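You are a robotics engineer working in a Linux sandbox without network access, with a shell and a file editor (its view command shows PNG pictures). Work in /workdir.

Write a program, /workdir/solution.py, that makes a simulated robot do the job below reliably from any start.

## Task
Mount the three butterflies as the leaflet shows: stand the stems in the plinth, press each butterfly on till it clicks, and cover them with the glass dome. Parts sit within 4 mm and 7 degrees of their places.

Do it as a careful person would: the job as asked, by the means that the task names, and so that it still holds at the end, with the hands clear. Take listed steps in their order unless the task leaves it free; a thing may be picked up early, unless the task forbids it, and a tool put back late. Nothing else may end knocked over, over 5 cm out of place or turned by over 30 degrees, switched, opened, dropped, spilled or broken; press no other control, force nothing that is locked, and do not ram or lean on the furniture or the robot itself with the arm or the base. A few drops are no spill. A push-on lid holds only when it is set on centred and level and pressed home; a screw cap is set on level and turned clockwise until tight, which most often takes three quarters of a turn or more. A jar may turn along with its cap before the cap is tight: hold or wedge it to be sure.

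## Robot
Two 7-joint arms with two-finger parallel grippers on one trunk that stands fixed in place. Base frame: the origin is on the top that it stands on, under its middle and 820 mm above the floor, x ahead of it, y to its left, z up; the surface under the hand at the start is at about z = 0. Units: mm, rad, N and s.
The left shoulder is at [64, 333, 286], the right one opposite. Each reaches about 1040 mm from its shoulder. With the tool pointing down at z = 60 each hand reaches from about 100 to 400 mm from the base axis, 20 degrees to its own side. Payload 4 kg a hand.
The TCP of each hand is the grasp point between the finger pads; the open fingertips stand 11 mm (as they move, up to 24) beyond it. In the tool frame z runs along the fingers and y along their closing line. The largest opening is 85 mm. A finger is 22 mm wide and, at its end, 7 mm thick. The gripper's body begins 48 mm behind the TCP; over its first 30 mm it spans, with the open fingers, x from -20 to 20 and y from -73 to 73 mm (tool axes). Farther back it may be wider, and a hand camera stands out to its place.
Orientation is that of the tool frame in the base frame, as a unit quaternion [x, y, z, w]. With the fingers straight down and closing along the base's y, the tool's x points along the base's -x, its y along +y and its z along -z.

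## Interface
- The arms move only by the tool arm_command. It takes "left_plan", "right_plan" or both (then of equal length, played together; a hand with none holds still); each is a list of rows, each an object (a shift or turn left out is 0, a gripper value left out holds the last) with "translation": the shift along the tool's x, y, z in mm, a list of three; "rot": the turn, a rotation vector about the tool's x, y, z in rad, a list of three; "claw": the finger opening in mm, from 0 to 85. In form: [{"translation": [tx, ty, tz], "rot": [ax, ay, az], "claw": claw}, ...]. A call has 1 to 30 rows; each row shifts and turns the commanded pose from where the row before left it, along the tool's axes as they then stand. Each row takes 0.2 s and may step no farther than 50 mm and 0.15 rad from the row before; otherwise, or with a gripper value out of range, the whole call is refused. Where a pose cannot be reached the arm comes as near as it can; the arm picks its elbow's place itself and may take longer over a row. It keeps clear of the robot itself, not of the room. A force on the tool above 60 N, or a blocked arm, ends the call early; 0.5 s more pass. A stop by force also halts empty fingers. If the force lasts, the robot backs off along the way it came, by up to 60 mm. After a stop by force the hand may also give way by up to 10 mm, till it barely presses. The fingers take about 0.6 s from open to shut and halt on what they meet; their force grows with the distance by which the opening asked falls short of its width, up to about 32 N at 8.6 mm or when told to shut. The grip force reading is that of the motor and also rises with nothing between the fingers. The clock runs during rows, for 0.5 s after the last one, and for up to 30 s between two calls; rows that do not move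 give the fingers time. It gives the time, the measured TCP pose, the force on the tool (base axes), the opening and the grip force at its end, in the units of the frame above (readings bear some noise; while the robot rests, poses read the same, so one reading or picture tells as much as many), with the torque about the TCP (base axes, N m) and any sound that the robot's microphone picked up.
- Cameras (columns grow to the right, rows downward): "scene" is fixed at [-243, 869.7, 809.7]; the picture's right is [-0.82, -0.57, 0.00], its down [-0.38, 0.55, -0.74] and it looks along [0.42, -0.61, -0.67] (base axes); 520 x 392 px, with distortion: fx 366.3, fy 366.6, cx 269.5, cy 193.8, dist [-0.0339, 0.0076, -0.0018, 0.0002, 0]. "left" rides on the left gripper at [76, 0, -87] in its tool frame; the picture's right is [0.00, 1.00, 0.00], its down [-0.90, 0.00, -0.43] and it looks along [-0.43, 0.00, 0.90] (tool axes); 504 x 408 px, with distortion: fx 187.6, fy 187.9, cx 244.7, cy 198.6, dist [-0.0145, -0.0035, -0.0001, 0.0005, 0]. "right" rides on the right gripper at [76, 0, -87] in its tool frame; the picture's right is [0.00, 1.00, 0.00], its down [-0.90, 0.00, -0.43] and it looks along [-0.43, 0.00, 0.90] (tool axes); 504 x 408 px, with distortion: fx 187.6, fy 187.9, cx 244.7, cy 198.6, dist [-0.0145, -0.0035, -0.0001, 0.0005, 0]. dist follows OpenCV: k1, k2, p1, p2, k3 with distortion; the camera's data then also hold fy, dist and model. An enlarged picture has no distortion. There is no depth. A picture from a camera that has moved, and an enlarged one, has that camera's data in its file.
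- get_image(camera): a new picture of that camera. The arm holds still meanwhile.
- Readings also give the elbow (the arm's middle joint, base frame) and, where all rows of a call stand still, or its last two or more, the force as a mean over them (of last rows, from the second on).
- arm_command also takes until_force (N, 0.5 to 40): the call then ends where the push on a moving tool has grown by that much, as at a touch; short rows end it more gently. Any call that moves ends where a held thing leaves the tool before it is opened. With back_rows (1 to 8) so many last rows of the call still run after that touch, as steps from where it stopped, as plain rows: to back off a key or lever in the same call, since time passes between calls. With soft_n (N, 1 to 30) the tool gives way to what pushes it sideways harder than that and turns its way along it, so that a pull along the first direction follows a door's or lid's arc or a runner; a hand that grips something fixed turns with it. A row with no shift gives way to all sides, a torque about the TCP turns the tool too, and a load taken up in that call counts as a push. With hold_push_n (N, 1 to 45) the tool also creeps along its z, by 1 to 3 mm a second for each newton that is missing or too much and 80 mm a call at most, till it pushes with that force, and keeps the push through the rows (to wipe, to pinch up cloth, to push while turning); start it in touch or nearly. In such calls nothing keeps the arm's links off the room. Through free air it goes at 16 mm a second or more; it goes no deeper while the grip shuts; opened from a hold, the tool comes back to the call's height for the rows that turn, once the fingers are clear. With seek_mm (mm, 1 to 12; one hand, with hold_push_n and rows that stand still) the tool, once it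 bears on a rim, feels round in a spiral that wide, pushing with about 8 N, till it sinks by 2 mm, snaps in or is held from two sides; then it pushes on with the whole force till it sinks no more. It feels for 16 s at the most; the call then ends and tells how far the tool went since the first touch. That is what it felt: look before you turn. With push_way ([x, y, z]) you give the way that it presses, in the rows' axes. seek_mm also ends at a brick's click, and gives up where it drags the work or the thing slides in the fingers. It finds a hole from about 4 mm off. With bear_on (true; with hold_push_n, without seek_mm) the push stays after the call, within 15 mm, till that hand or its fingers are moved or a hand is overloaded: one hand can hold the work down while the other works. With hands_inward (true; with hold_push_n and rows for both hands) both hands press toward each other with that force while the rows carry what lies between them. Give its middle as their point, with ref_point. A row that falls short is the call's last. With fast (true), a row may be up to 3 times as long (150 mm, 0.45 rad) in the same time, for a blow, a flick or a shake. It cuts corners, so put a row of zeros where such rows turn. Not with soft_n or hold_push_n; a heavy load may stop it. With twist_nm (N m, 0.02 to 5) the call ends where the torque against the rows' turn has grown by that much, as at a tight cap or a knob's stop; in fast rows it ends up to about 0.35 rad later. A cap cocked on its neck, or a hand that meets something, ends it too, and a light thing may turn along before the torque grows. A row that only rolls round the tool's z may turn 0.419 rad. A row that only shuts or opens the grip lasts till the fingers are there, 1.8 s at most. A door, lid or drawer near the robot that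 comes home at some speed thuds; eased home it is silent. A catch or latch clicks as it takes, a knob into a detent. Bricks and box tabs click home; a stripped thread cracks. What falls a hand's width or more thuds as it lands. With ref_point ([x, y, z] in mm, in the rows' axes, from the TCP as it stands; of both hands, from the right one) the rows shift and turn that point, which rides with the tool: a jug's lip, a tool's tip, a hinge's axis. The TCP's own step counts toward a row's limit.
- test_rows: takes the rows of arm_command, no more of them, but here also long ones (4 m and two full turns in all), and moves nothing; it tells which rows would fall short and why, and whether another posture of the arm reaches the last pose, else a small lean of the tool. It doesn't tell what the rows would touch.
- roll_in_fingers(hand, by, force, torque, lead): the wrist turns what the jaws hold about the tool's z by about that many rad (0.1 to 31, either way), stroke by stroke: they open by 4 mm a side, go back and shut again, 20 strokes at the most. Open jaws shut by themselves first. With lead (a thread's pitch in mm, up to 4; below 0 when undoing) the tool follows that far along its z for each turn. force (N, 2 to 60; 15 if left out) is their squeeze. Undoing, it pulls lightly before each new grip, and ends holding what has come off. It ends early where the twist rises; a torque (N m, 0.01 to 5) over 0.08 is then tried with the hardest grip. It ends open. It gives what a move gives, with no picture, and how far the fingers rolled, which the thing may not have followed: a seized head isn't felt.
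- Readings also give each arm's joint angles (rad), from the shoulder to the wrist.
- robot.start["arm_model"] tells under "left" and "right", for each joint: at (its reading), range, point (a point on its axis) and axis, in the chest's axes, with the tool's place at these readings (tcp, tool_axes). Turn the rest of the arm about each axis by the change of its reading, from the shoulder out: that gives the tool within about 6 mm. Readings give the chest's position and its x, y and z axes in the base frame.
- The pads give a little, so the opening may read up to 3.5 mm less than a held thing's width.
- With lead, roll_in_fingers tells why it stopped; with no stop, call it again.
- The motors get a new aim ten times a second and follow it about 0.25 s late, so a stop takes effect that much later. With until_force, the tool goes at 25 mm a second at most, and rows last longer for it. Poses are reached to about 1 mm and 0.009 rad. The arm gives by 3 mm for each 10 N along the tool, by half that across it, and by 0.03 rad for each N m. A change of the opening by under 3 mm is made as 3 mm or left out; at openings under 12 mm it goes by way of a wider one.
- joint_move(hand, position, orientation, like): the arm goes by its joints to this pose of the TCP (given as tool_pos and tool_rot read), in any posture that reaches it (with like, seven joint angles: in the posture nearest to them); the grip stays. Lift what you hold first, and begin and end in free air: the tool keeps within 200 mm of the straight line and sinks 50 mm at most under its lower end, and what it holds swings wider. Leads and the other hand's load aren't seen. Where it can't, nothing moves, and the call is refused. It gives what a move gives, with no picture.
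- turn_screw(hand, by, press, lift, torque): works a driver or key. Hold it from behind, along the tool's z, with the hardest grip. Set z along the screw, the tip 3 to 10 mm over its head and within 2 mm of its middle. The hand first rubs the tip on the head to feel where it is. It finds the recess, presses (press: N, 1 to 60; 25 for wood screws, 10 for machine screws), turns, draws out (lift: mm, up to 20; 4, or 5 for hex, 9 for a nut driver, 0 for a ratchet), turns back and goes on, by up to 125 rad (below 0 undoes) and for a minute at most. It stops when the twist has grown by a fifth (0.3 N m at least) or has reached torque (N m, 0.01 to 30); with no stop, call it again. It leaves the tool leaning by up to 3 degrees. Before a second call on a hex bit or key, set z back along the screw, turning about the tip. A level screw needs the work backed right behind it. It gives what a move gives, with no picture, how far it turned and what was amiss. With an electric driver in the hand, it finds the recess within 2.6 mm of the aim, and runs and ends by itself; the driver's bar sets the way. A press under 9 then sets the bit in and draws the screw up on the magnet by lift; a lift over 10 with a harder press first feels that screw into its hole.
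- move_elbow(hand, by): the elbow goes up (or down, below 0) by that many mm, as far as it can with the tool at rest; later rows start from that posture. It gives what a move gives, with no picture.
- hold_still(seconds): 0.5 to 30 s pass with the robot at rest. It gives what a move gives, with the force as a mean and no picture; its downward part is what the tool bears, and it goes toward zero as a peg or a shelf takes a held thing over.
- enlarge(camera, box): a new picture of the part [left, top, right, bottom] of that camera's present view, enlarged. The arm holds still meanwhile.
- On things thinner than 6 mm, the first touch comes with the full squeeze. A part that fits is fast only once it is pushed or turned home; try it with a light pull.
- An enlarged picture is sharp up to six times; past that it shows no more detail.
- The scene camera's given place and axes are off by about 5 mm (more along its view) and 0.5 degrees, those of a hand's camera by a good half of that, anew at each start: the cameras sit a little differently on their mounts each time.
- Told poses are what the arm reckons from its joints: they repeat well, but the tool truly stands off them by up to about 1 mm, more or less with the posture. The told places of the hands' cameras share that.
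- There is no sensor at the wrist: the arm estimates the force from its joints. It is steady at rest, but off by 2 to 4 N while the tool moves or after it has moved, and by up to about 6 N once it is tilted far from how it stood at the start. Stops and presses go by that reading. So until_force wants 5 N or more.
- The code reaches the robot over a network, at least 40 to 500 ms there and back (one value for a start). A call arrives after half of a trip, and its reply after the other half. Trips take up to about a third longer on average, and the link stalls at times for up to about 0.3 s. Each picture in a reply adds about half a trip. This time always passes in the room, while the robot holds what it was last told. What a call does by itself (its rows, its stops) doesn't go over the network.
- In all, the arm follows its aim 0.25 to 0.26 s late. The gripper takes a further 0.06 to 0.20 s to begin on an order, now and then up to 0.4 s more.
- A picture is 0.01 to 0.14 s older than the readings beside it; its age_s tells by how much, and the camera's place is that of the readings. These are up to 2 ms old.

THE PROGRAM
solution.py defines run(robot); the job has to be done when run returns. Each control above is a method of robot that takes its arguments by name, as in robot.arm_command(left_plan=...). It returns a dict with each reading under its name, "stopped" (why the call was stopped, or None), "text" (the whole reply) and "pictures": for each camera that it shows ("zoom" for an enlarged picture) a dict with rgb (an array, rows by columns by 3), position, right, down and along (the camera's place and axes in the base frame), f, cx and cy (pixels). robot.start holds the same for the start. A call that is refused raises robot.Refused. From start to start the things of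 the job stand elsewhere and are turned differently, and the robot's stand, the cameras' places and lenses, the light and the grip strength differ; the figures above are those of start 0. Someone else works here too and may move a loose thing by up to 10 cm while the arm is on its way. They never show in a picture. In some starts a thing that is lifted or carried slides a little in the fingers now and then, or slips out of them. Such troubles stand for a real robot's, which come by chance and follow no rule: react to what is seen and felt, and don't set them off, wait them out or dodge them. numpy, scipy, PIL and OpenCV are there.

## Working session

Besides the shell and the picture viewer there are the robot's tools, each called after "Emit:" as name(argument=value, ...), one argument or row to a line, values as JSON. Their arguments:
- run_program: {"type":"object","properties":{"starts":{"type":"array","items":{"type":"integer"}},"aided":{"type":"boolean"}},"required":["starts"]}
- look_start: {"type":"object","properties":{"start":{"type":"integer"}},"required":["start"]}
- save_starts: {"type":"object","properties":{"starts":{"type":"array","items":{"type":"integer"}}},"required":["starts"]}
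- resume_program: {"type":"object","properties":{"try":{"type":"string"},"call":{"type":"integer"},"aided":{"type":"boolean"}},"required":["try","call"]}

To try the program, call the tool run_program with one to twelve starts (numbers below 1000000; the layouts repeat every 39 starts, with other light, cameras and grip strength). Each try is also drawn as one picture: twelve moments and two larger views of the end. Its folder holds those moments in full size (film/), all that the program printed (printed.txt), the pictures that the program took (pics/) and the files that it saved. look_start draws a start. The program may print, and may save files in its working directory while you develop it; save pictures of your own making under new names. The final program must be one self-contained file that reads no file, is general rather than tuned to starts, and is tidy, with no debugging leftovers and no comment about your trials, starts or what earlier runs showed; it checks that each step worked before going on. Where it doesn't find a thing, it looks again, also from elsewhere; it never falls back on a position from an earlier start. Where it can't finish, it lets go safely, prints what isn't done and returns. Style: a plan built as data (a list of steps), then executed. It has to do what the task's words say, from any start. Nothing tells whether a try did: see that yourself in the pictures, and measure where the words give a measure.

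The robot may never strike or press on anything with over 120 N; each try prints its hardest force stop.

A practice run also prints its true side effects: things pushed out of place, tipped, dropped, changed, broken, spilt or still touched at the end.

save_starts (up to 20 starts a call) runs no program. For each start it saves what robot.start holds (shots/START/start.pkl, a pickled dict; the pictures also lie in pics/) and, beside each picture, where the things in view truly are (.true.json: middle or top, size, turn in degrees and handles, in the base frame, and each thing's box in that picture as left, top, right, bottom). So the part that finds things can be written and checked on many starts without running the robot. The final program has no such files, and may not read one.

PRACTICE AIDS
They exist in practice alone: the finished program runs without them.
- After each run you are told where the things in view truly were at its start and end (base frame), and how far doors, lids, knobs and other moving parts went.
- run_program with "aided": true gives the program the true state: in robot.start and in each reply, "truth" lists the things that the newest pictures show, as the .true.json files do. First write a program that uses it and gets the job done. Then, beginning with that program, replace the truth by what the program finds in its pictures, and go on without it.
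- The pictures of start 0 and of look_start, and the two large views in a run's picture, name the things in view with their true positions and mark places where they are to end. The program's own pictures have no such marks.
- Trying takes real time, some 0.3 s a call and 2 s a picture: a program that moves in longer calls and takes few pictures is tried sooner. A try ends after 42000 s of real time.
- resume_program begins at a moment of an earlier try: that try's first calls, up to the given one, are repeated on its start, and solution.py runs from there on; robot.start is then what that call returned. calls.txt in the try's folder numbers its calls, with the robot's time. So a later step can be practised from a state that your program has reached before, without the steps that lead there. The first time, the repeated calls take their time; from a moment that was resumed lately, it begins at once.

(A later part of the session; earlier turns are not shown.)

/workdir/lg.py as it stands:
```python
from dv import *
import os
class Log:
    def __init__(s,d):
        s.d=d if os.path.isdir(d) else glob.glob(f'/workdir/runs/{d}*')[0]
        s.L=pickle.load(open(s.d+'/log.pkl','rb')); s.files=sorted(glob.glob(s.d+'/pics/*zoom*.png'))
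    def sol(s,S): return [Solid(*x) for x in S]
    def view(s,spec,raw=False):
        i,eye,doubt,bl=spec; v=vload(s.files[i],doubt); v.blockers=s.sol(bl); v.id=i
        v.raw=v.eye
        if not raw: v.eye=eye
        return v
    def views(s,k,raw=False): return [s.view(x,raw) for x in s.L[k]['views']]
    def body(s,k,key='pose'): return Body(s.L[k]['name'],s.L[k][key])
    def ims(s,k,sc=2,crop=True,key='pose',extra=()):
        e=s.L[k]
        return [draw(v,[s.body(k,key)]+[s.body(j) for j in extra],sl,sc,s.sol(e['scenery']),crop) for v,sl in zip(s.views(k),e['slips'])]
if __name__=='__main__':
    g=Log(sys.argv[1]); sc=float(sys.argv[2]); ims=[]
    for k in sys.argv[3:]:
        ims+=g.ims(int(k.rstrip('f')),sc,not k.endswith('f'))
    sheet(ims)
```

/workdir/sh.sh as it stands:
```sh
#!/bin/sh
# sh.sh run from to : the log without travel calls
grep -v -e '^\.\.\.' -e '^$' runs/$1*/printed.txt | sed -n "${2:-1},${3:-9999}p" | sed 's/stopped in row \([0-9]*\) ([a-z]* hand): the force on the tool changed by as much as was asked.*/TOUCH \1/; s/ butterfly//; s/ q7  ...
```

```bash
cd /workdir && ./sh.sh 026_start74 215 265; grep -c Setback runs/026_start74/printed.txt; grep Setback runs/026_start75/printed.txt;  ./sh.sh 026_start75 280 296
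```

```text
F151 review medium stem [ 265. -287.2 14.5] tilt 0.7 yaw -1.2 q 0.71 sh [0.72 0.68] seen [0.88 0.61] pics [71, 72] moved 0.3 err [0.1 0.2 0. ] tilt 0
F152 review long stem [ 296.4 -306.1 14.6] tilt 0.2 yaw -1.2 q 0.77 sh [0.75 0.81] seen [0.89 0.71] pics [71, 72] moved 0.3 err [0.5 0.1 0.1] tilt 0
 #198 l rows 2 [323.6, -221.6, 196.6] F[-0.1, 1.6, -0.6] gap 85.0 el 35 
 #199 l rows 7 [309.8, -21.3, 259.3] F[0.1, 1.4, 0.1] gap 85.0 el 18 
 #200 l rows 7 [295.5, 181.0, 320.0] F[-0.1, 2.4, 0.2] gap 85.0 el 14 
 #201 r rows 8 [272.0, -479.2, 225.3] F[-1.5, -0.2, -3.0] gap 16.0 el 12 
 #202 r rows 8 [275.3, -609.5, 330.3] F[-0.7, -0.4, -0.4] gap 16.0 el 16 
 #203 r rows 1 [275.2, -609.3, 330.0] F[-0.8, -0.3, -0.3] gap 85.0 el 16 
 #204 l rows 1 [295.9, 180.2, 319.9] F[-0.3, 2.5, 0.1] gap 19.5 el 13 
F153 glance plinth [ 275.4 -305.1 7.9] tilt 0.2 yaw 0.3 q 0.86 sh [0.86] seen [0.63] pics [73] moved 0.7
F154 glance dome [ 275. -112. 8.5] tilt 0.1 yaw -0.0 q 0.76 sh [0.76] seen [1.] pics [74] moved 0.9 err [0.1 0.1 0. ] tilt 0
 #207 l rows 9 [229.2, -76.2, 221.3] F[2.1, 0.5, 1.3] gap 19.5 el 5 
 #208 l rows 9 [167.3, -326.3, 122.6] F[2.4, 2.9, 2.3] gap 19.5 el 12 left hand out of reach, approached as far as the arm can: row 9 (row 9: the arm would meet the other arm; short by 5.0 mm and 0.0 
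 #209 l rows 2 [167.3, -326.7, 120.5] F[2.2, 2.5, 2.6] gap 19.5 el 11 left hand out of reach, approached as far as the arm can: row 1 (row 1: the arm would meet the robot's body; short by 18.0 mm and 
Setback: the left arm has fallen short
 #210 l rows 9 [231.7, -72.5, 220.5] F[-0.1, -0.1, -0.5] gap 19.5 el 3 
 #211 l rows 8 [295.4, 179.6, 320.7] F[-0.6, 1.4, 0.6] gap 19.5 el 13 
 #212 l rows 1 [295.0, 180.9, 320.5] F[-0.1, 1.1, 0.5] gap 85.0 el 13 
 #213 r rows 1 [275.1, -609.4, 330.0] F[-0.8, -0.4, -0.2] gap 85.0 el 16 
 #214 l rows 7 [298.8, 125.2, 319.5] F[-0.6, 3.0, 0.8] gap 85.0 el 4 
 #215 l rows 7 [303.1, 70.6, 315.9] F[1.0, 3.8, 1.7] gap 85.0 el 4 
 #216 l rows 7 [307.0, 15.5, 315.2] F[0.9, 2.9, 0.7] gap 85.0 el 1 
 #217 l rows 7 [311.0, -39.5, 314.1] F[1.0, 2.6, 1.0] gap 85.0 el 10 
 #218 r rows 5 [324.8, -450.3, 312.5] F[-1.4, -0.1, -0.6] gap 85.0 el 9 
F155 check_on board [ 275.4 -249.3 0.6] tilt 0.0 yaw -0.0 q 0.94 sh [0.92 0.97] seen [0.93 0.93] pics [77, 78] moved 0.2
F156 find_plinth plinth [ 275.2 -305.6 8. ] tilt 0.0 yaw -1.1 q 0.83 sh [0.84 0.82] seen [0.66 0.67] pics [79, 80] moved 0.1
F163 find_plinth plinth [ 275.2 -305.6 8.1] tilt 0.0 yaw -0.9 q 0.76 sh [0.78 0.75] seen [0.69 0.69] pics [79, 80] moved 0.0
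F164 find_plinth plinth [ 275.2 -305.6 8.1] tilt 0.0 yaw -1.1 q 0.83 sh [0.84 0.81] seen [0.65 0.67] pics [79, 80] moved 0.0
F165 find_plinth plinth [ 275.2 -305.6 8.1] tilt 0.0 yaw -1.1 q 0.77 sh [0.79 0.74] seen [0.67 0.7 ] pics [79, 80] moved 0.0
F172 register plinth [ 275.3 -305.5 8. ] tilt 0.0 yaw -1.1 q 0.82 sh [0.84 0.81] seen [0.66 0.68] pics [81, 82] moved 0.1
F173 review short stem [ 264. -324. 14.2] tilt 0.6 yaw -1.1 q 0.74 sh [0.69 0.78] seen [0.66 0.91] pics [81, 82] moved 0.7 err [ 0.2 0.9 -0.3] tilt 0
F174 review medium stem [ 265.1 -286.7 14.2] tilt 0.3 yaw -1.1 q 0.78 sh [0.72 0.83] seen [0.89 0.9 ] pics [81, 82] moved 0.3 err [ 0.1 0.1 -0.3] tilt 0
F175 review long stem [ 296.5 -305.8 14.2] tilt 0.1 yaw -1.1 q 0.82 sh [0.78 0.86] seen [0.9 0.92] pics [81, 82] moved 0.2 err [ 0.5 0.1 -0.3] tilt 0
F176 check_on dome [ 275.2 -111.1 9.1] tilt 0.2 yaw 0.0 q 0.77 sh [0.72 0.82] seen [1. 0.91] pics [83, 84] moved 0.4 err [0.3 0.6 0.6] tilt 0
F177 check_on blue [ 163.8 -190.3 10. ] tilt 89.3 yaw 12.1 q 0.71 sh [0.67 0.74] seen [1. 1.] pics [89, 90] moved 0.2 err [0.3 1.3 0.3] tilt 89
F178 check_on orange [ 297.1 -420.4 15.8] tilt 0.7 yaw -0.4 q 0.69 sh [0.64 0.74] seen [0.81 0.77] pics [91, 92] moved 0.2 err [ 0. 0.4 -0.2] tilt 0
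F179 check_on yellow [ 162.5 -342.9 9.8] tilt 89.1 yaw 17.9 q 0.74 sh [0.77 0.71] seen [1. 1.] pics [93, 94] moved 0.2 err [-0.6 -0.2 0.2] tilt 89
 #239 r rows 5 [276.2, -608.5, 330.6] F[-1.4, 0.5, -0.7] gap 85.0 el 15 
 #240 l rows 1 [310.7, -39.3, 314.0] F[0.8, 2.7, 1.0] gap 18.7 el 10 
F180 glance plinth [ 275.1 -305.7 7.8] tilt 0.1 yaw 0.7 q 0.86 sh [0.86] seen [0.62] pics [95] moved 0.4
F181 glance dome [ 274.8 -110.7 9.7] tilt 0.2 yaw 0.2 q 0.70 sh [0.7] seen [1.] pics [96] moved 0.9 err [-0.2 1.1 1.2] tilt 0
 #243 l rows 8 [274.3, -112.8, 255.4] F[2.0, 2.0, 0.1] gap 18.7 el 3 
 #244 l rows 8 [237.6, -185.4, 197.9] F[0.3, 2.8, 2.2] gap 18.7 el 30 
 #245 l rows 8 [201.6, -258.3, 139.2] F[1.3, 4.7, 0.6] gap 18.7 el 62 
 #246 l elbow el 39 q [1.459, 0.775, 0.288, 1.279, -0.293, 1.025, -0.56]
 #247 l rows 8 [168.2, -325.2, 85.8] F[-0.1, 2.1, 1.0] gap 18.7 el 61 left hand out of reach, approached as far as the arm can: row 8 (row 8: the arm would meet the robot's body; short by 9.0 mm and 0
Setback: the left arm has fallen short
 #248 l rows 2 [168.1, -325.0, 126.2] F[1.1, 2.4, -0.3] gap 18.7 el 59 
 #249 l elbow el 36 q [1.506, 0.901, 0.286, 1.065, -0.323, 1.075, -1.433]
 #250 l rows 8 [231.1, -72.5, 222.3] F[-0.3, 3.1, 0.4] gap 18.7 el 26 
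 #251 l rows 8 [297.2, 181.1, 320.4] F[0.7, 2.3, -0.5] gap 18.7 el 19 
7
Setback: dev drop
Setback: the right arm has fallen short
Setback: the right arm has fallen short
Setback: the right arm has fallen short
Setback: the right arm has fallen short
Setback: the right arm has fallen short
 #238 r rows 8 [244.9, -629.5, 304.1] F[0.9, 1.7, -1.7] gap 85.2 el 16 
 #239 r rows 8 [273.4, -659.1, 331.1] F[3.7, 0.5, -0.7] gap 85.2 el 28 
 #240 l rows 2 [264.7, -336.9, 176.5] F[-4.0, -1.2, -1.9] gap 15.9 el 3 
 #241 l rows 7 [279.9, -102.8, 248.4] F[-3.2, -0.2, -1.8] gap 15.9 el 18 
 #242 l rows 7 [295.9, 129.6, 321.1] F[-2.5, 0.4, -0.7] gap 15.9 el 5 
 #243 l rows 1 [295.8, 129.3, 320.9] F[-2.4, 0.4, -1.0] gap 85.2 el 4 
 #244 r rows 1 [273.1, -659.0, 330.9] F[3.6, 0.6, -0.8] gap 15.9 el 28 
F204 glance dome [ 224.9 -164.1 8.1] tilt 0.1 yaw 0.3 q 0.83 sh [0.83] seen [1.] pics [97] moved 0.9 err [ 0.1 -0.1 -0.4] tilt 0
 #246 r rows 5 [323.8, -500.9, 312.7] F[3.3, 0.1, 1.0] gap 15.9 el 13 
 #247 r rows 9 [325.0, -277.5, 210.0] F[1.9, 0.9, 0.5] gap 15.9 el 59 
 #248 r elbow el 58 q [-0.501, 0.175, -0.976, 2.117, 0.347, 1.033, 0.117]
 #249 r rows 9 [325.6, -78.4, 114.2] F[4.0, -0.4, 0.6] gap 15.9 el 170 right hand out of reach, approached as far as the arm can: row 9 (row 9: the arm would meet the other arm; short by 23.0 mm and 0
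Setback: the right arm has fallen short
 #250 r rows 8 [324.6, -290.2, 212.3] F[2.6, -0.2, 0.3] gap 15.9 el 50 
 #251 r rows 8 [323.2, -500.9, 313.2] F[2.3, 0.4, -2.0] gap 15.9 el 13 
 #252 r rows 5 [273.6, -659.7, 329.7] F[1.1, 1.0, 0.5] gap 15.9 el 35 
 #253 r rows 1 [274.2, -658.9, 330.7] F[0.6, 0.6, -0.2] gap 85.2 el 35 
```

```bash
cd /workdir && ./sh.sh 026_start73 100 240 | grep -v '^ #'
```

```text
F101 glance plinth [ 275.2 -305.7 8.1] tilt 0.2 yaw -0.2 q 0.90 sh [0.9] seen [0.95] pics [40] moved 0.6 err [0.2 0.3 0.1] tilt 0
DROP long stem [ 306. -255.2 45.9] tilt 0.2 yaw 0.1
Setback: dev drop
F102 check_on board [ 276.1 -249.9 0.5] tilt 0.0 yaw -0.1 q 0.92 sh [0.91 0.92] seen [0.93 0.94] pics [43, 44] moved 0.2
F103 find_plinth plinth [ 275.8 -306. 8. ] tilt 0.0 yaw -0.1 q 0.94 sh [0.94 0.94] seen [0.91 0.92] pics [45, 46] moved 0.6
F110 find_plinth plinth [ 275.8 -306. 8.1] tilt 0.0 yaw -0.1 q 0.94 sh [0.94 0.94] seen [0.91 0.92] pics [45, 46] moved 0.0
F111 find_plinth plinth [ 275.8 -306. 8.1] tilt 0.0 yaw -0.1 q 0.94 sh [0.94 0.94] seen [0.91 0.92] pics [45, 46] moved 0.0
F112 find_plinth plinth [ 275.8 -306. 8.1] tilt 0.0 yaw -0.1 q 0.94 sh [0.94 0.94] seen [0.91 0.92] pics [45, 46] moved 0.0
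F119 check_on dome [242.9 -85.8 8. ] tilt 0.1 yaw 0.0 q 0.84 sh [0.83 0.85] seen [1. 0.93] pics [47, 48] moved 0.1 err [ 1. 0.3 -0.5] tilt 0
F120 check_on blue [ 201.7 -239.6 20.4] tilt 115.1 yaw -178.7 q 0.76 sh [0.75 0.78] seen [1. 1.] pics [53, 54] moved 0.2 err [ 0.8 -0.1 0.1] tilt 115
F121 check_on orange [ 297.8 -420.9 16.7] tilt 0.2 yaw -0.4 q 0.63 sh [0.65 0.61] seen [1. 1.] pics [55, 56] moved 0.1 err [0.7 0.1 0.7] tilt 0
F122 check_on yellow [ 256.1 -421. 17.1] tilt 0.5 yaw 0.1 q 0.71 sh [0.69 0.73] seen [1. 1.] pics [57, 58] moved 0.4 err [1. 0.2 1.1] tilt 0
F123 check_on long stem [ 322.3 -201.7 11.2] tilt 3.2 yaw -0.1 q 0.29 sh [0.18 0.41] seen [0.93 0.9 ] pics [59, 60] moved 7.5 err [ 9.2 -26.2 37.6] tilt 107
F124 check_on medium stem [ 239.9 -202.8 12. ] tilt 0.1 yaw -0.1 q 0.81 sh [0.79 0.83] seen [0.92 0.89] pics [61, 62] moved 0.2 err [ 0.9 0.1 -0.5] tilt 0
F125 check_on short stem [ 278.1 -202.8 12.3] tilt 0.4 yaw -0.1 q 0.77 sh [0.74 0.81] seen [0.92 0.88] pics [63, 64] moved 0.1 err [ 1. 0. -0.2] tilt 0
F126 find long stem [ 321.8 -200.6 11.6] tilt 5.6 yaw -0.2 q 0.30 sh [0.22 0.21 0.45 0.37] seen [0.91 0.91 0.73 0.91] pics [49, 50, 51, 52] moved 7.5 err [ 10. -27.5 37.9] tilt 107
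F127 find long stem [ 254.4 -403.4 7.2] tilt 4.1 yaw -0.0 q 0.32 sh [0.56 0. 0.01 0. ] seen [0.9 0. 0.69 0. ] pics [49, 50, 51, 52] moved 2.0 err [ -62.6 -223.8 33.6] tilt 107
F129 find long stem [ 292.8 -404.5 7.2] tilt 4.9 yaw -0.0 q 0.38 sh [0.53 0. 0.16 0. ] seen [0.91 0. 0.63 0. ] pics [49, 50, 51, 52] moved 2.7 err [ -23.9 -224. 33.5] tilt 107
F133 find long stem [ 193.8 -235.9 6.9] tilt 3.6 yaw -0.0 q 0.35 sh [0.45 0.46 0.22 0.24] seen [0.95 0.95 0.9 0.9 ] pics [49, 50, 51, 52] moved 3.1 err [-122.3 -56.5 33.3] tilt 107
F139 find long stem [ 193.8 -235. 7.2] tilt 2.0 yaw 0.0 q 0.34 sh [0.45 0.46 0.23 0.23] seen [0.94 0.94 0.9 0.9 ] pics [49, 50, 51, 52] moved 3.2 err [-121.9 -57.2 33.6] tilt 107
F141 find long stem [ 302.3 -423. 4.3] tilt 2.6 yaw -0.0 q 0.35 sh [0.24 0. 0.44 0. ] seen [0.69 0. 0.88 0. ] pics [49, 50, 51, 52] moved 5.1 err [ -14.6 -244.8 30.7] tilt 107
F142 find long stem [ 306.8 -422.8 17.1] tilt 2.4 yaw 0.0 q 0.32 sh [0.18 0. 0.44 0. ] seen [0.82 0. 1. 0. ] pics [49, 50, 51, 52] moved 1.9 err [ -11.3 -247.2 43.5] tilt 107
F143 find long stem [ 221.9 -421.8 5.1] tilt 1.6 yaw -0.0 q 0.41 sh [0.23 0. 0.55 0. ] seen [0.74 0. 0.96 0. ] pics [49, 50, 51, 52] moved 4.5 err [ -92.6 -245.9 31.5] tilt 107
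F152 find long stem [ 221.2 -421.7 5. ] tilt 3.8 yaw -0.0 q 0.39 sh [0.17 0.56] seen [0.73 0.96] pics [65, 66] moved 0.2 err [ -91.3 -245.9 31.4] tilt 107
F153 find long stem [ 266.4 -446.2 15.3] tilt 89.0 yaw -0.3 q 0.50 sh [0.51 0. 0.49 0. ] seen [0.92 0. 0.95 0. ] pics [49, 50, 51, 52] moved 10.1 err [ 2.9 -270.4 -9.8] tilt 107
F154 find long stem [ 265. -430. 31.1] tilt 82.2 yaw 7.4 q 0.38 sh [0.52 0. 0.18 0. ] seen [0.98 0. 0.69 0. ] pics [49, 50, 51, 52] moved 5.0 err [ 0.6 -247.4 12.2] tilt 107
F155 find long stem [ 308.9 -458.4 -0.3] tilt 88.1 yaw -3.6 q 0.33 sh [0.42 0. 0.27 0. ] seen [0.65 0. 1. 0. ] pics [49, 50, 51, 52] moved 6.8 err [ 45.3 -285.7 -24.6] tilt 107
F156 find long stem [ 305.9 -444.7 16.8] tilt 98.3 yaw -10.5 q 0.35 sh [0.42 0. 0.28 0. ] seen [0.84 0. 0.98 0. ] pics [49, 50, 51, 52] moved 2.5 err [ 41. -278.2 -16.8] tilt 107
F158 find long stem [ 278.8 -461.2 1. ] tilt 85.8 yaw 2.8 q 0.31 sh [0.49 0. 0.2 0. ] seen [0.62 0. 1. 0. ] pics [49, 50, 51, 52] moved 7.4 err [ 15.1 -282.6 -21.2] tilt 107
F159 find long stem [ 271.5 -445.9 15.7] tilt 88.8 yaw -0.3 q 0.45 sh [0.45 0. 0.45 0. ] seen [0.76 0. 0.98 0. ] pics [49, 50, 51, 52] moved 13.3 err [ 8. -270.1 -9.2] tilt 107
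F160 find long stem [ 272.9 -419.9 40.6] tilt 91.8 yaw -2.8 q 0.35 sh [0.47 0. 0.22 0. ] seen [0.87 0. 0.78 0. ] pics [49, 50, 51, 52] moved 6.4 err [ 9.3 -246.5 12.9] tilt 107
F162 find long stem [259.3 -54.8 8.8] tilt 90.7 yaw 0.6 q 0.32 sh [0. 0.24 0. 0.39] seen [0. 0.61 0. 0.58] pics [49, 50, 51, 52] moved 4.8 err [ -4.2 121.7 -17.9] tilt 107
F165 find long stem [ 369.1 -189.8 5.6] tilt 87.5 yaw -91.4 q 0.42 sh [0.4 0.36 0.48 0.43] seen [0.6 0.6 0.73 0.73] pics [49, 50, 51, 52] moved 6.8 err [ 51.9 -66.2 -18.1] tilt 107
F166 find long stem [ 368.8 -344.6 7.1] tilt 88.3 yaw -91.4 q 0.35 sh [0.3 0.14 0.47 0. ] seen [0.54 0.24 0.63 0. ] pics [49, 50, 51, 52] moved 5.5 err [ 51.6 -221. -17.3] tilt 107
F167 find long stem [ 366.6 -479.9 6. ] tilt 89.1 yaw 89.5 q 0.36 sh [0.35 0. 0.36 0. ] seen [0.75 0. 0.81 0. ] pics [49, 50, 51, 52] moved 7.1 err [ 51.1 -251.4 -19.2] tilt 107
F168 find long stem [ 368.6 -459.7 18.9] tilt 97.5 yaw 91.2 q 0.40 sh [0.35 0. 0.45 0. ] seen [0.83 0. 0.87 0. ] pics [49, 50, 51, 52] moved 10.0 err [ 51.5 -231.7 -14. ] tilt 107
F169 find long stem [ 266.4 -445.8 15.7] tilt 89.1 yaw -0.3 q 0.50 sh [0.5 0. 0.49 0. ] seen [0.92 0. 0.94 0. ] pics [49, 50, 51, 52] moved 3.3 err [ 2.9 -270. -9.4] tilt 107
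F170 find long stem [ 268. -446.4 38.3] tilt 100.9 yaw 0.3 q 0.47 sh [0.4 0. 0.53 0. ] seen [0.86 0. 0.91 0. ] pics [49, 50, 51, 52] moved 8.9 err [ 3.6 -270.1 2.4] tilt 107
F171 find long stem [ 227.4 -212.4 12.5] tilt 86.7 yaw -2.0 q 0.58 sh [0.71 0.71 0.54 0.48] seen [0.28 0.28 0.58 0.58] pics [49, 50, 51, 52] moved 9.6 err [-36.2 -38.3 -10.5] tilt 107
F173 find long stem [ 368.8 -212.4 4.8] tilt 86.5 yaw -91.2 q 0.44 sh [0.46 0.36 0.49 0.45] seen [0.67 0.67 0.74 0.63] pics [49, 50, 51, 52] moved 7.5 err [ 51.7 -88.8 -18. ] tilt 107
F176 find long stem [ 266.5 -446.1 15.1] tilt 90.0 yaw -0.3 q 0.45 sh [0.43 0.48] seen [0.91 0.94] pics [67, 68] moved 0.7 err [ 3. -270.4 -11. ] tilt 107
F177 find long stem [ 266.5 -445.9 15.5] tilt 90.1 yaw -0.4 q 0.45 sh [0.43 0.47] seen [0.91 0.94] pics [69, 70] moved 0.6 err [ 3. -270.2 -10.6] tilt 107
F178 find long stem [ 268.5 -445.8 37.7] tilt 101.1 yaw -0.3 q 0.42 sh [0.34 0.49] seen [0.84 0.92] pics [71, 72] moved 0.9 err [ 4. -270.1 1.6] tilt 107
F179 find long stem [ 270.7 -445.8 16.2] tilt 90.4 yaw -0.4 q 0.39 sh [0.36 0.42] seen [0.79 0.98] pics [73, 74] moved 0.8 err [ 7.2 -270.1 -10.2] tilt 107
Setback: cannot find the long stem
F180 check_on board [ 276.3 -249.4 0.6] tilt 0.0 yaw -0.1 q 0.91 sh [0.9 0.93] seen [0.95 0.96] pics [77, 78] moved 0.5 err [ 1.3 0.6 -12.4] tilt 0
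F181 find_plinth plinth [ 275.7 -306.2 8. ] tilt 0.0 yaw -0.1 q 0.95 sh [0.93 0.97] seen [0.91 0.97] pics [79, 80] moved 0.2 err [ 0.7 -0.2 0. ] tilt 0
F188 find_plinth plinth [ 275.7 -306.2 8. ] tilt 0.0 yaw -0.1 q 0.95 sh [0.93 0.97] seen [0.91 0.97] pics [79, 80] moved 0.0 err [ 0.7 -0.2 0. ] tilt 0
F189 find_plinth plinth [ 275.7 -306.2 8. ] tilt 0.0 yaw -0.1 q 0.95 sh [0.93 0.97] seen [0.91 0.97] pics [79, 80] moved 0.0 err [ 0.7 -0.2 0. ] tilt 0
F190 find_plinth plinth [ 275.7 -306.2 8. ] tilt 0.0 yaw -0.1 q 0.95 sh [0.93 0.97] seen [0.91 0.97] pics [79, 80] moved 0.0 err [ 0.7 -0.2 0. ] tilt 0
F197 check_on dome [243. -85.7 8.4] tilt 0.0 yaw 0.0 q 0.82 sh [0.77 0.87] seen [0.96 1. ] pics [81, 82] moved 0.4 err [ 0.9 0.3 -0.1] tilt 0
F198 check_on blue [ 201.5 -239.5 20.7] tilt 115.1 yaw -178.6 q 0.75 sh [0.74 0.75] seen [1. 1.] pics [91, 92] moved 0.3 err [ 0.6 -0. 0.3] tilt 115
F199 check_on orange [ 297.8 -420. 17.2] tilt 1.7 yaw -0.2 q 0.65 sh [0.67 0.63] seen [1. 1.] pics [93, 94] moved 0.5 err [0.8 0.3 1.2] tilt 0
F200 check_on yellow [ 255.8 -420.3 17.2] tilt 0.2 yaw 0.2 q 0.62 sh [0.67 0.57] seen [1. 1.] pics [95, 96] moved 0.5 err [0.9 0.7 1.2] tilt 0
F201 check_on medium stem [ 239.7 -203.1 12.4] tilt 0.1 yaw -0.1 q 0.79 sh [0.83 0.75] seen [0.89 0.94] pics [97, 98] moved 0.5 err [ 0.7 -0.1 -0.1] tilt 0
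F202 check_on short stem [ 277.8 -203.1 12.9] tilt 0.3 yaw -0.1 q 0.84 sh [0.88 0.79] seen [0.89 0.96] pics [99, 100] moved 0.7 err [ 0.9 -0. 0.4] tilt 0
F204 find long stem [ 295.5 -305. 16.4] tilt 2.9 yaw -0.2 q 0.35 sh [0.12 0.12 0. 0.19 0.52 0.54 0.54 0.35] seen [0.88 0.88 0. 0.88 1. 1. 1. 1. ] pics [83, 84, 85, 86, 87, 88, 89, 90] moved 2.4 err [ 
F205 find long stem [ 262.1 -401.6 6.6] tilt 7.6 yaw 0.1 q 0.37 sh [0.57 0.54 0. 0.6 0.19 0.2 0. 0.15] seen [0.93 0.93 0. 0.81 1. 1. 0. 0.76] pics [83, 84, 85, 86, 87, 88, 89, 90] moved 3.4 err [ -52.
F206 find long stem [ 302.8 -400.9 7.5] tilt 7.6 yaw 0.0 q 0.39 sh [0.55 0.6 0. 0.67 0.23 0.22 0. 0.08] seen [0.94 0.79 0. 0.74 1. 1. 0. 0.63] pics [83, 84, 85, 86, 87, 88, 89, 90] moved 2.4 err [ -12
F218 find long stem [386.3 -5. 2.4] tilt 5.6 yaw -0.1 q 0.32 sh [0. 0.07 0.26 0. 0. 0.44 0.37 0. ] seen [0. 0.39 1. 0. 0. 0.75 1. 0. ] pics [83, 84, 85, 86, 87, 88, 89, 90] moved 3.7 err [ 66. 173.7 2
F219 find long stem [411. 141.9 0.4] tilt 1.6 yaw 0.0 q 0.32 sh [0. 0. 0.32 0. 0. 0. 0. 0. ] seen [0. 0. 1. 0. 0. 0. 0. 0.] pics [83, 84, 85, 86, 87, 88, 89, 90] moved 0.9 err [ 94.4 316.5 26.9] tilt 
F220 find long stem [428.4 171.2 0.5] tilt 1.7 yaw 0.0 q 0.32 sh [0. 0. 0.32 0. 0. 0. 0. 0. ] seen [0. 0. 0.79 0. 0. 0. 0. 0. ] pics [83, 84, 85, 86, 87, 88, 89, 90] moved 1.7 err [113.8 347.7 27. ] t
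F223 find long stem [ 262.8 -398.6 6.4] tilt 1.7 yaw 0.0 q 0.36 sh [0.58 0.59 0. 0.57 0.13 0.14 0. 0.13] seen [0.93 0.93 0. 0.8 1. 0.93 0. 0.7 ] pics [83, 84, 85, 86, 87, 88, 89, 90] moved 4.4 err [ -
F224 find long stem [ 303.1 -401. 8.3] tilt 9.3 yaw 0.0 q 0.42 sh [0.54 0.64 0. 0.67 0.31 0.27 0. 0.07] seen [0.94 0.81 0. 0.74 1. 1. 0. 0.65] pics [83, 84, 85, 86, 87, 88, 89, 90] moved 2.2 err [ -12
F228 find long stem [ 265.8 -322.1 35.8] tilt 11.6 yaw -0.4 q 0.32 sh [0.23 0.25 0. 0.2 0.43 0.43 0.42 0.24] seen [1. 1. 0. 1. 1. 1. 1. 1.] pics [83, 84, 85, 86, 87, 88, 89, 90] moved 2.3 err [ -40.2 
F229 find long stem [ 298. -410. 31.9] tilt 11.6 yaw 0.5 q 0.43 sh [0.23 0.25 0. 0.22 0.63 0.76 0. 0. ] seen [0.69 0.64 0. 0.59 0.94 0.58 0. 0. ] pics [83, 84, 85, 86, 87, 88, 89, 90] moved 4.3 err [ 
F230 find long stem [ 220.6 -415. 7.8] tilt 3.7 yaw 0.0 q 0.38 sh [0.16 0.17 0. 0.14 0.56 0.72 0. 0.9 ] seen [0.93 0.93 0. 0.82 0.96 0.73 0. 0.32] pics [83, 84, 85, 86, 87, 88, 89, 90] moved 2.4 err [
F231 find long stem [ 262.9 -410.8 15.7] tilt 3.2 yaw 0.0 q 0.34 sh [0.27 0.29 0. 0.31 0.36 0.49 0. 0.5 ] seen [0.73 0.69 0. 0.62 0.86 0.51 0. 0.11] pics [83, 84, 85, 86, 87, 88, 89, 90] moved 1.8 err
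F232 find long stem [ 263.3 -408.6 33. ] tilt 7.3 yaw 0.2 q 0.37 sh [0.31 0.29 0. 0.23 0.47 0.56 0. 0. ] seen [0.84 0.8 0. 0.74 1. 0.69 0. 0. ] pics [83, 84, 85, 86, 87, 88, 89, 90] moved 1.7 err [ -4
F235 find long stem [ 265.2 -323. 35.4] tilt 10.1 yaw -0.1 q 0.34 sh [0.21 0.21 0. 0.13 0.49 0.48 0.49 0.34] seen [1. 1. 0. 1. 1. 1. 1. 1.] pics [83, 84, 85, 86, 87, 88, 89, 90] moved 1.4 err [ -41.6 
F247 find long stem [ 266.4 -324.8 38.2] tilt 9.7 yaw 0.4 q 0.31 sh [0.13 0.14 0. 0.12 0.48 0.47 0.48 0.34] seen [1. 1. 0. 1. 1. 1. 1. 1.] pics [83, 84, 85, 86, 87, 88, 89, 90] moved 4.1 err [ -41.9 -
F252 find long stem [ 302.4 -401.7 8.1] tilt 9.8 yaw 0.0 q 0.39 sh [0.57 0.22] seen [0.94 1. ] pics [101, 102] moved 0.7 err [ -12.8 -216.8 33.9] tilt 107
F253 find long stem [ 293.8 -455.6 7.8] tilt 92.9 yaw -3.1 q 0.48 sh [0.55 0.59 0. 0.4 0.37 0. 0. 0. ] seen [0.82 0.76 0. 0.58 0.92 0. 0. 0. ] pics [83, 84, 85, 86, 87, 88, 89, 90] moved 2.3 err [ 30.
F254 find long stem [ 295.1 -441.6 18.8] tilt 99.2 yaw -11.2 q 0.48 sh [0.57 0.58 0. 0.48 0.3 0. 0. 0. ] seen [0.9 0.86 0. 0.68 0.92 0. 0. 0. ] pics [83, 84, 85, 86, 87, 88, 89, 90] moved 3.4 err [ 29
F255 find long stem [ 296.9 -416.2 39.6] tilt 88.9 yaw 1.5 q 0.41 sh [0.54 0.58 0. 0.52 0.09 0. 0. 0. ] seen [0.95 0.83 0. 0.67 0.94 0.11 0. 0. ] pics [83, 84, 85, 86, 87, 88, 89, 90] moved 2.4 err [ 
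F256 find long stem [ 367.6 -341.5 10.7] tilt 90.2 yaw -90.2 q 0.44 sh [0.41 0.41 0. 0.35 0.55 0.47 0.01 0. ] seen [0.97 0.97 0. 0.4 0.96 0.75 0.08 0. ] pics [83, 84, 85, 86, 87, 88, 89, 90] moved 6.5
F257 find long stem [ 434.1 -449. 3.8] tilt 90.0 yaw -168.2 q 0.37 sh [0.34 0.47 0. 0.55 0.32 0. 0. 0. ] seen [1. 0.62 0. 0.11 1. 0. 0. 0. ] pics [83, 84, 85, 86, 87, 88, 89, 90] moved 6.2 err [ 66.7 
F258 find long stem [ 434.3 -443.6 10.2] tilt 94.9 yaw -164.8 q 0.37 sh [0.4 0.51 0. 0.26 0.29 0. 0. 0. ] seen [0.85 0.51 0. 0.16 1. 0. 0. 0. ] pics [83, 84, 85, 86, 87, 88, 89, 90] moved 9.5 err [ 67
F259 find long stem [ 220.6 -580.7 5.5] tilt 91.1 yaw 81.4 q 0.40 sh [0.49 0.56 0. 0.11 0.25 0. 0. 0. ] seen [0.81 0.61 0. 0.12 1. 0. 0. 0. ] pics [83, 84, 85, 86, 87, 88, 89, 90] moved 1.7 err [ -87.
F260 find long stem [ 231.6 -532.6 36.4] tilt 88.8 yaw 80.0 q 0.45 sh [0.53 0.63 0. 0.19 0.28 0. 0. 0. ] seen [0.78 0.6 0. 0.08 0.86 0. 0. 0. ] pics [83, 84, 85, 86, 87, 88, 89, 90] moved 5.5 err [ -7
F261 find long stem [ 367.7 -449. 8. ] tilt 86.9 yaw 90.5 q 0.48 sh [0.44 0.43 0. 0.33 0.54 0.78 0.17 0. ] seen [0.92 0.92 0. 0.39 0.9 0.39 0.08 0. ] pics [83, 84, 85, 86, 87, 88, 89, 90] moved 17.3 e
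F262 find long stem [ 368.1 -297.2 9.9] tilt 87.3 yaw -90.5 q 0.47 sh [0.45 0.42 0. 0.76 0.53 0.52 0.35 0. ] seen [0.92 0.92 0. 0.16 0.9 0.9 0.61 0. ] pics [83, 84, 85, 86, 87, 88, 89, 90] moved 3.2 e
F264 find long stem [ 367.5 -229.8 15. ] tilt 100.6 yaw -89.7 q 0.44 sh [0.38 0.37 0. 0.33 0.51 0.5 0.51 0. ] seen [0.97 0.97 0. 0.42 0.81 0.95 0.95 0. ] pics [83, 84, 85, 86, 87, 88, 89, 90] moved 4.
F265 find long stem [367.5 -47.8 14. ] tilt 86.2 yaw -90.2 q 0.45 sh [0.5 0.44 0.49 0. 0. 0.41 0.39 0. ] seen [1. 1. 1. 0. 0. 1. 1. 0.] pics [83, 84, 85, 86, 87, 88, 89, 90] moved 2.9 err [51.3 75.8 -
F266 find long stem [233.3 158.9 4.9] tilt 90.6 yaw 98.6 q 0.34 sh [0. 0. 0.41 0. 0. 0. 0.26 0. ] seen [0. 0. 1. 0. 0. 0. 0.87 0. ] pics [83, 84, 85, 86, 87, 88, 89, 90] moved 1.8 err [-90.5 386.9 -21
F267 find long stem [265.4 -54.7 11.3] tilt 91.7 yaw 0.6 q 0.42 sh [0.41 0.41 0.43 0. 0. 0.41 0.42 0. ] seen [0.89 0.89 0.89 0. 0. 0.7 0.7 0. ] pics [83, 84, 85, 86, 87, 88, 89, 90] moved 3.6 err [ 1.
F268 find long stem [401.2 -53.4 8. ] tilt 89.8 yaw -179.9 q 0.34 sh [0.39 0.34 0.31 0. 0. 0.33 0.35 0. ] seen [0.79 0.79 0.79 0. 0. 0.73 0.73 0. ] pics [83, 84, 85, 86, 87, 88, 89, 90] moved 6.6 err 
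F269 find long stem [423.4 123.1 3.5] tilt 82.3 yaw 91.3 q 0.47 sh [0. 0. 0.47 0. 0. 0. 0. 0. ] seen [0. 0. 1. 0. 0. 0. 0. 0.] pics [83, 84, 85, 86, 87, 88, 89, 90] moved 1.7 err [106.2 351.1 -15.5] t
F270 find long stem [ 336.4 -319.2 17.8] tilt 92.3 yaw 98.1 q 0.31 sh [0.39 0.38 0. 0.34 0.3 0.29 0.27 0.23] seen [0.58 0.58 0. 0.58 0.46 0.66 0.66 0.66] pics [83, 84, 85, 86, 87, 88, 89, 90] moved 5.
F273 find long stem [ 242.4 -535.1 3. ] tilt 80.5 yaw -99.4 q 0.37 sh [0.4 0.07 0. 0. 0.41 0. 0. 0. ] seen [0.65 0.22 0. 0. 1. 0. 0. 0. ] pics [83, 84, 85, 86, 87, 88, 89, 90] moved 3.1 err [ -82.1 -4
F274 find long stem [ 219.9 -549. 4.5] tilt 87.0 yaw -82.9 q 0.37 sh [0.39 0.25 0. 0. 0.38 0. 0. 0. ] seen [0.62 0.17 0. 0. 1. 0. 0. 0. ] pics [83, 84, 85, 86, 87, 88, 89, 90] moved 2.8 err [ -89.6 -4
F275 find long stem [ 267.1 -444.8 11.3] tilt 84.3 yaw 2.3 q 0.49 sh [0.51 0.51 0. 0.43 0.5 0. 0. 0. ] seen [0.71 0.71 0. 0.54 0.8 0. 0. 0. ] pics [83, 84, 85, 86, 87, 88, 89, 90] moved 5.6 err [ 3.3 
F276 find long stem [ 269.9 -441.9 17.7] tilt 89.3 yaw 0.2 q 0.47 sh [0.44 0.41 0. 0.5 0.52 0. 0. 0. ] seen [0.72 0.72 0. 0.57 0.86 0. 0. 0. ] pics [83, 84, 85, 86, 87, 88, 89, 90] moved 8.4 err [ 6.4
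F277 find long stem [ 264.7 -433.7 39.8] tilt 99.7 yaw -3.6 q 0.38 sh [0.39 0.38 0. 0.24 0.47 0. 0. 0. ] seen [0.77 0.77 0. 0.65 0.83 0. 0. 0. ] pics [83, 84, 85, 86, 87, 88, 89, 90] moved 3.0 err [ 0
F279 find long stem [ 217.8 -568.6 1.9] tilt 92.0 yaw -80.6 q 0.42 sh [0.46 0.45 0. 0. 0.41 0. 0. 0. ] seen [0.3 0.08 0. 0. 1. 0. 0. 0. ] pics [83, 84, 85, 86, 87, 88, 89, 90] moved 4.7 err [ -89.6 -4
F280 find long stem [367.6 -56. 14.4] tilt 86.8 yaw -90.2 q 0.43 sh [0.43 0.39 0.45 0. 0. 0.44 0.43 0. ] seen [1. 1. 0.94 0. 0. 1. 1. 0. ] pics [83, 84, 85, 86, 87, 88, 89, 90] moved 5.8 err [51.4 67.
F281 find long stem [ 172.7 -254.9 10.7] tilt 75.1 yaw 71.7 q 0.31 sh [0.28 0.28 0.16 0. 0.52 0.32 0.37 0.35] seen [0.96 0.96 0.25 0.08 0.22 0.97 0.97 0.42] pics [83, 84, 85, 86, 87, 88, 89, 90] moved
F286 find long stem [367.6 -55.8 14.1] tilt 86.5 yaw -90.2 q 0.43 sh [0.43 0.39 0.45 0. 0. 0.45 0.44 0. ] seen [1. 1. 0.95 0. 0. 1. 1. 0. ] pics [83, 84, 85, 86, 87, 88, 89, 90] moved 5.7 err [51.4 67
F288 find long stem [ 249.1 -265. 35.4] tilt 91.6 yaw -51.7 q 0.32 sh [0.25 0.26 0. 0.27 0.4 0.42 0.35 0.34] seen [0.66 0.66 0. 0.66 0.6 0.6 0.51 0.6 ] pics [83, 84, 85, 86, 87, 88, 89, 90] moved 4.8 
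F291 find long stem [ 367.2 -297.1 11.5] tilt 88.0 yaw -90.4 q 0.38 sh [0.29 0.48] seen [0.97 0.93] pics [103, 104] moved 1.5 err [ 51. -173.5 -12.7] tilt 107
F292 find long stem [ 367. -448. 9.1] tilt 91.4 yaw 89.2 q 0.36 sh [0.28 0.45] seen [0.62 0.53] pics [105, 106] moved 1.2 err [ 51.8 -219.5 -18.2] tilt 107
F293 find long stem [ 295.3 -441.5 18.8] tilt 100.0 yaw -12.5 q 0.33 sh [0.43 0.24] seen [0.91 0.92] pics [107, 108] moved 0.5 err [ 29.7 -276.9 -16.3] tilt 107
F294 find long stem [ 264.3 -443.8 15.7] tilt 90.2 yaw -0.2 q 0.49 sh [0.41 0.57] seen [0.68 0.75] pics [109, 110] moved 3.4 err [ 0.8 -268. -10.5] tilt 107
F295 find long stem [ 294.2 -455.6 7.3] tilt 92.0 yaw -2.6 q 0.35 sh [0.44 0.27] seen [0.82 0.88] pics [111, 112] moved 0.5 err [ 30.6 -282. -20.6] tilt 107
F296 find long stem [ 264.6 -442.3 18. ] tilt 90.2 yaw -0.2 q 0.49 sh [0.39 0.57] seen [0.69 0.74] pics [113, 114] moved 5.3 err [ 1.1 -266.5 -8.2] tilt 107
F297 find long stem [366.9 -47.8 15.8] tilt 90.0 yaw -90.0 q 0.40 sh [0.44 0.37] seen [1. 1.] pics [115, 116] moved 0.6 err [ 50.9 75.7 -10.2] tilt 107
F299 find long stem [ 367. -341.6 11.5] tilt 89.8 yaw -90.1 q 0.42 sh [0.32 0.52] seen [0.96 0.96] pics [119, 120] moved 1.1 err [ 50.9 -218.1 -14.3] tilt 107
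Setback: cannot find the long stem
```

```bash
cd /workdir && cat dv.py && cat > t34.py <<'E'
from lg import *
g=Log('026_start73')
print(g.L[123]['truth'])
ims=[]
for i in (49,50,51,52,59,60):
    ims.append(cv2.imread(g.files[i]))
cv2.imwrite('m.png',np.vstack([np.hstack(ims[:3]),np.hstack(ims[3:])]))
E
python3 t34.py
```

```text
import glob,json,pickle,time,sys
exec(''.join(open(f).read() for f in sorted(glob.glob('/workdir/src/[1-8]*.py'))))
def vload(f,doubt=0.5):
    p=json.load(open(f[:-4]+'.json')); p['rgb']=cv2.imread(f)[...,::-1]; return View(p,eye_of(p),[],doubt)
def draw(view,bodies,slip=None,sc=2,scenery=(),crop=False,solids=()):
    v=copy(view)
    if slip is not None: v.eye=view.eye@twist(slip)
    im=cv2.resize(np.uint8(np.clip(view.rgb[...,::-1]*255,0,255)),None,fx=sc,fy=sc,interpolation=cv2.INTER_CUBIC)
    allp=[]
    for b in bodies:
        P,al,ac,w=outline(b,v.eye[:3,3]); sh=v.shows(P,scenery); uv=(v.pixels(P)+.5)*sc-.5
        for q,s in zip(uv,sh):
            if abs(q).max()<5000: cv2.circle(im,tuple(int(round(t*16)) for t in q),16,(255,0,255) if s else (255,255,0),-1,cv2.LINE_AA,4)
        allp.append(uv)
    for s in solids:
        if s.is_round:
            a=np.linspace(0,2*np.pi,25); L=[np.c_[s.half[0]*np.cos(a),s.half[0]*np.sin(a),0*a+z*s.half[2]] for z in (-1,1)]
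        else:
            L=[np.array([[1,1,z],[1,-1,z],[-1,-1,z],[-1,1,z],[1,1,z]])*s.half for z in (-1,1)]+[np.array([[x,y,-1],[x,y,1]])*s.half for x in(-1,1) for y in (-1,1)]
        for l in L:
            P=carry(s.frame,l)
            if (((P-v.eye[:3,3])@v.eye[:3,2])>5).all(): cv2.polylines(im,[np.int32((v.pixels(P)+.5)*sc)],False,(0,255,0),1)
    if crop and allp:
        a=np.vstack(allp); lo=np.maximum(a.min(0)-25,0).astype(int); hi=(a.max(0)+25).astype(int); c=im[lo[1]:max(hi[1],0),lo[0]:max(hi[0],0)]
        if c.size: im=c
    return im
def sheet(ims,W=1500,name='m.png'):
    rows=[];cur=[];w=0
    for i in ims:
        if w+i.shape[1]>W and cur: rows.append(cur);cur=[];w=0
        cur.append(i);w+=i.shape[1]+3
    rows.append(cur)
    R=[np.hstack([np.pad(i,((0,max(j.shape[0] for j in r)-i.shape[0]+3),(0,3),(0,0))) for i in r]) for r in rows]
    M=max(r.shape[1] for r in R)
    cv2.imwrite('/workdir/'+name,np.vstack([np.pad(r,((0,0),(0,M-r.shape[1]),(0,0))) for r in R]))
def desc(b): return f"{b.name} {np.round(b.pose[:3,3],2)} z{np.round(b.pose[:3,2],3)} tilt {tilt(b.pose):.1f} yaw {np.degrees(np.arctan2(-b.pose[0,1],b.pose[1,1])):.1f}"
np.set_printoptions(precision=2,suppress=True,linewidth=160)
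def rectify(view,frame,ra,rb,s=14,grid=2,slip=None):
    """frame: y right, z up, plane x=0"""
    v=copy(view)
    if slip is not None: v.eye=view.eye@twist(slip)
    A=np.arange(ra[0],ra[1],1/s);Bv=np.arange(rb[1],rb[0],-1/s)
    P=frame[:3,3]+A[None,:,None]*frame[:3,1]+Bv[:,None,None]*frame[:3,2]
    im=np.uint8(np.clip(cv2.remap(v.rgb[...,::-1].copy(),np.float32(v.pixels(P)),None,cv2.INTER_CUBIC),0,1)**.8*255); ov=im.copy()
    for t in range(int(np.ceil(ra[0]/grid))*grid,ra[1],grid):
        x=int(round((t-ra[0])*s)); cv2.line(ov,(x,0),(x,im.shape[0]),(255,255,0),1)
        for o in (im,ov): cv2.putText(o,str(t),(x+1,10),0,.33,(0,0,255))
    for t in range(int(np.ceil(rb[0]/grid))*grid,rb[1],grid):
        y=int(round((rb[1]-t)*s)); cv2.line(ov,(0,y),(im.shape[1],y),(255,255,0),1)
        for o in (im,ov): cv2.putText(o,str(t),(0,y-1),0,.33,(0,0,255))
    return cv2.addWeighted(im,.75,ov,.25,0)
{'name': 'long brass stem', 'centre': [316.0, -176.0, 26.0], 'size': [13.0, 13.0, 105.0], 'yaw': 38.0, 'tilt': 107, 'foot_top_z': [2.0, 50.0]}
```

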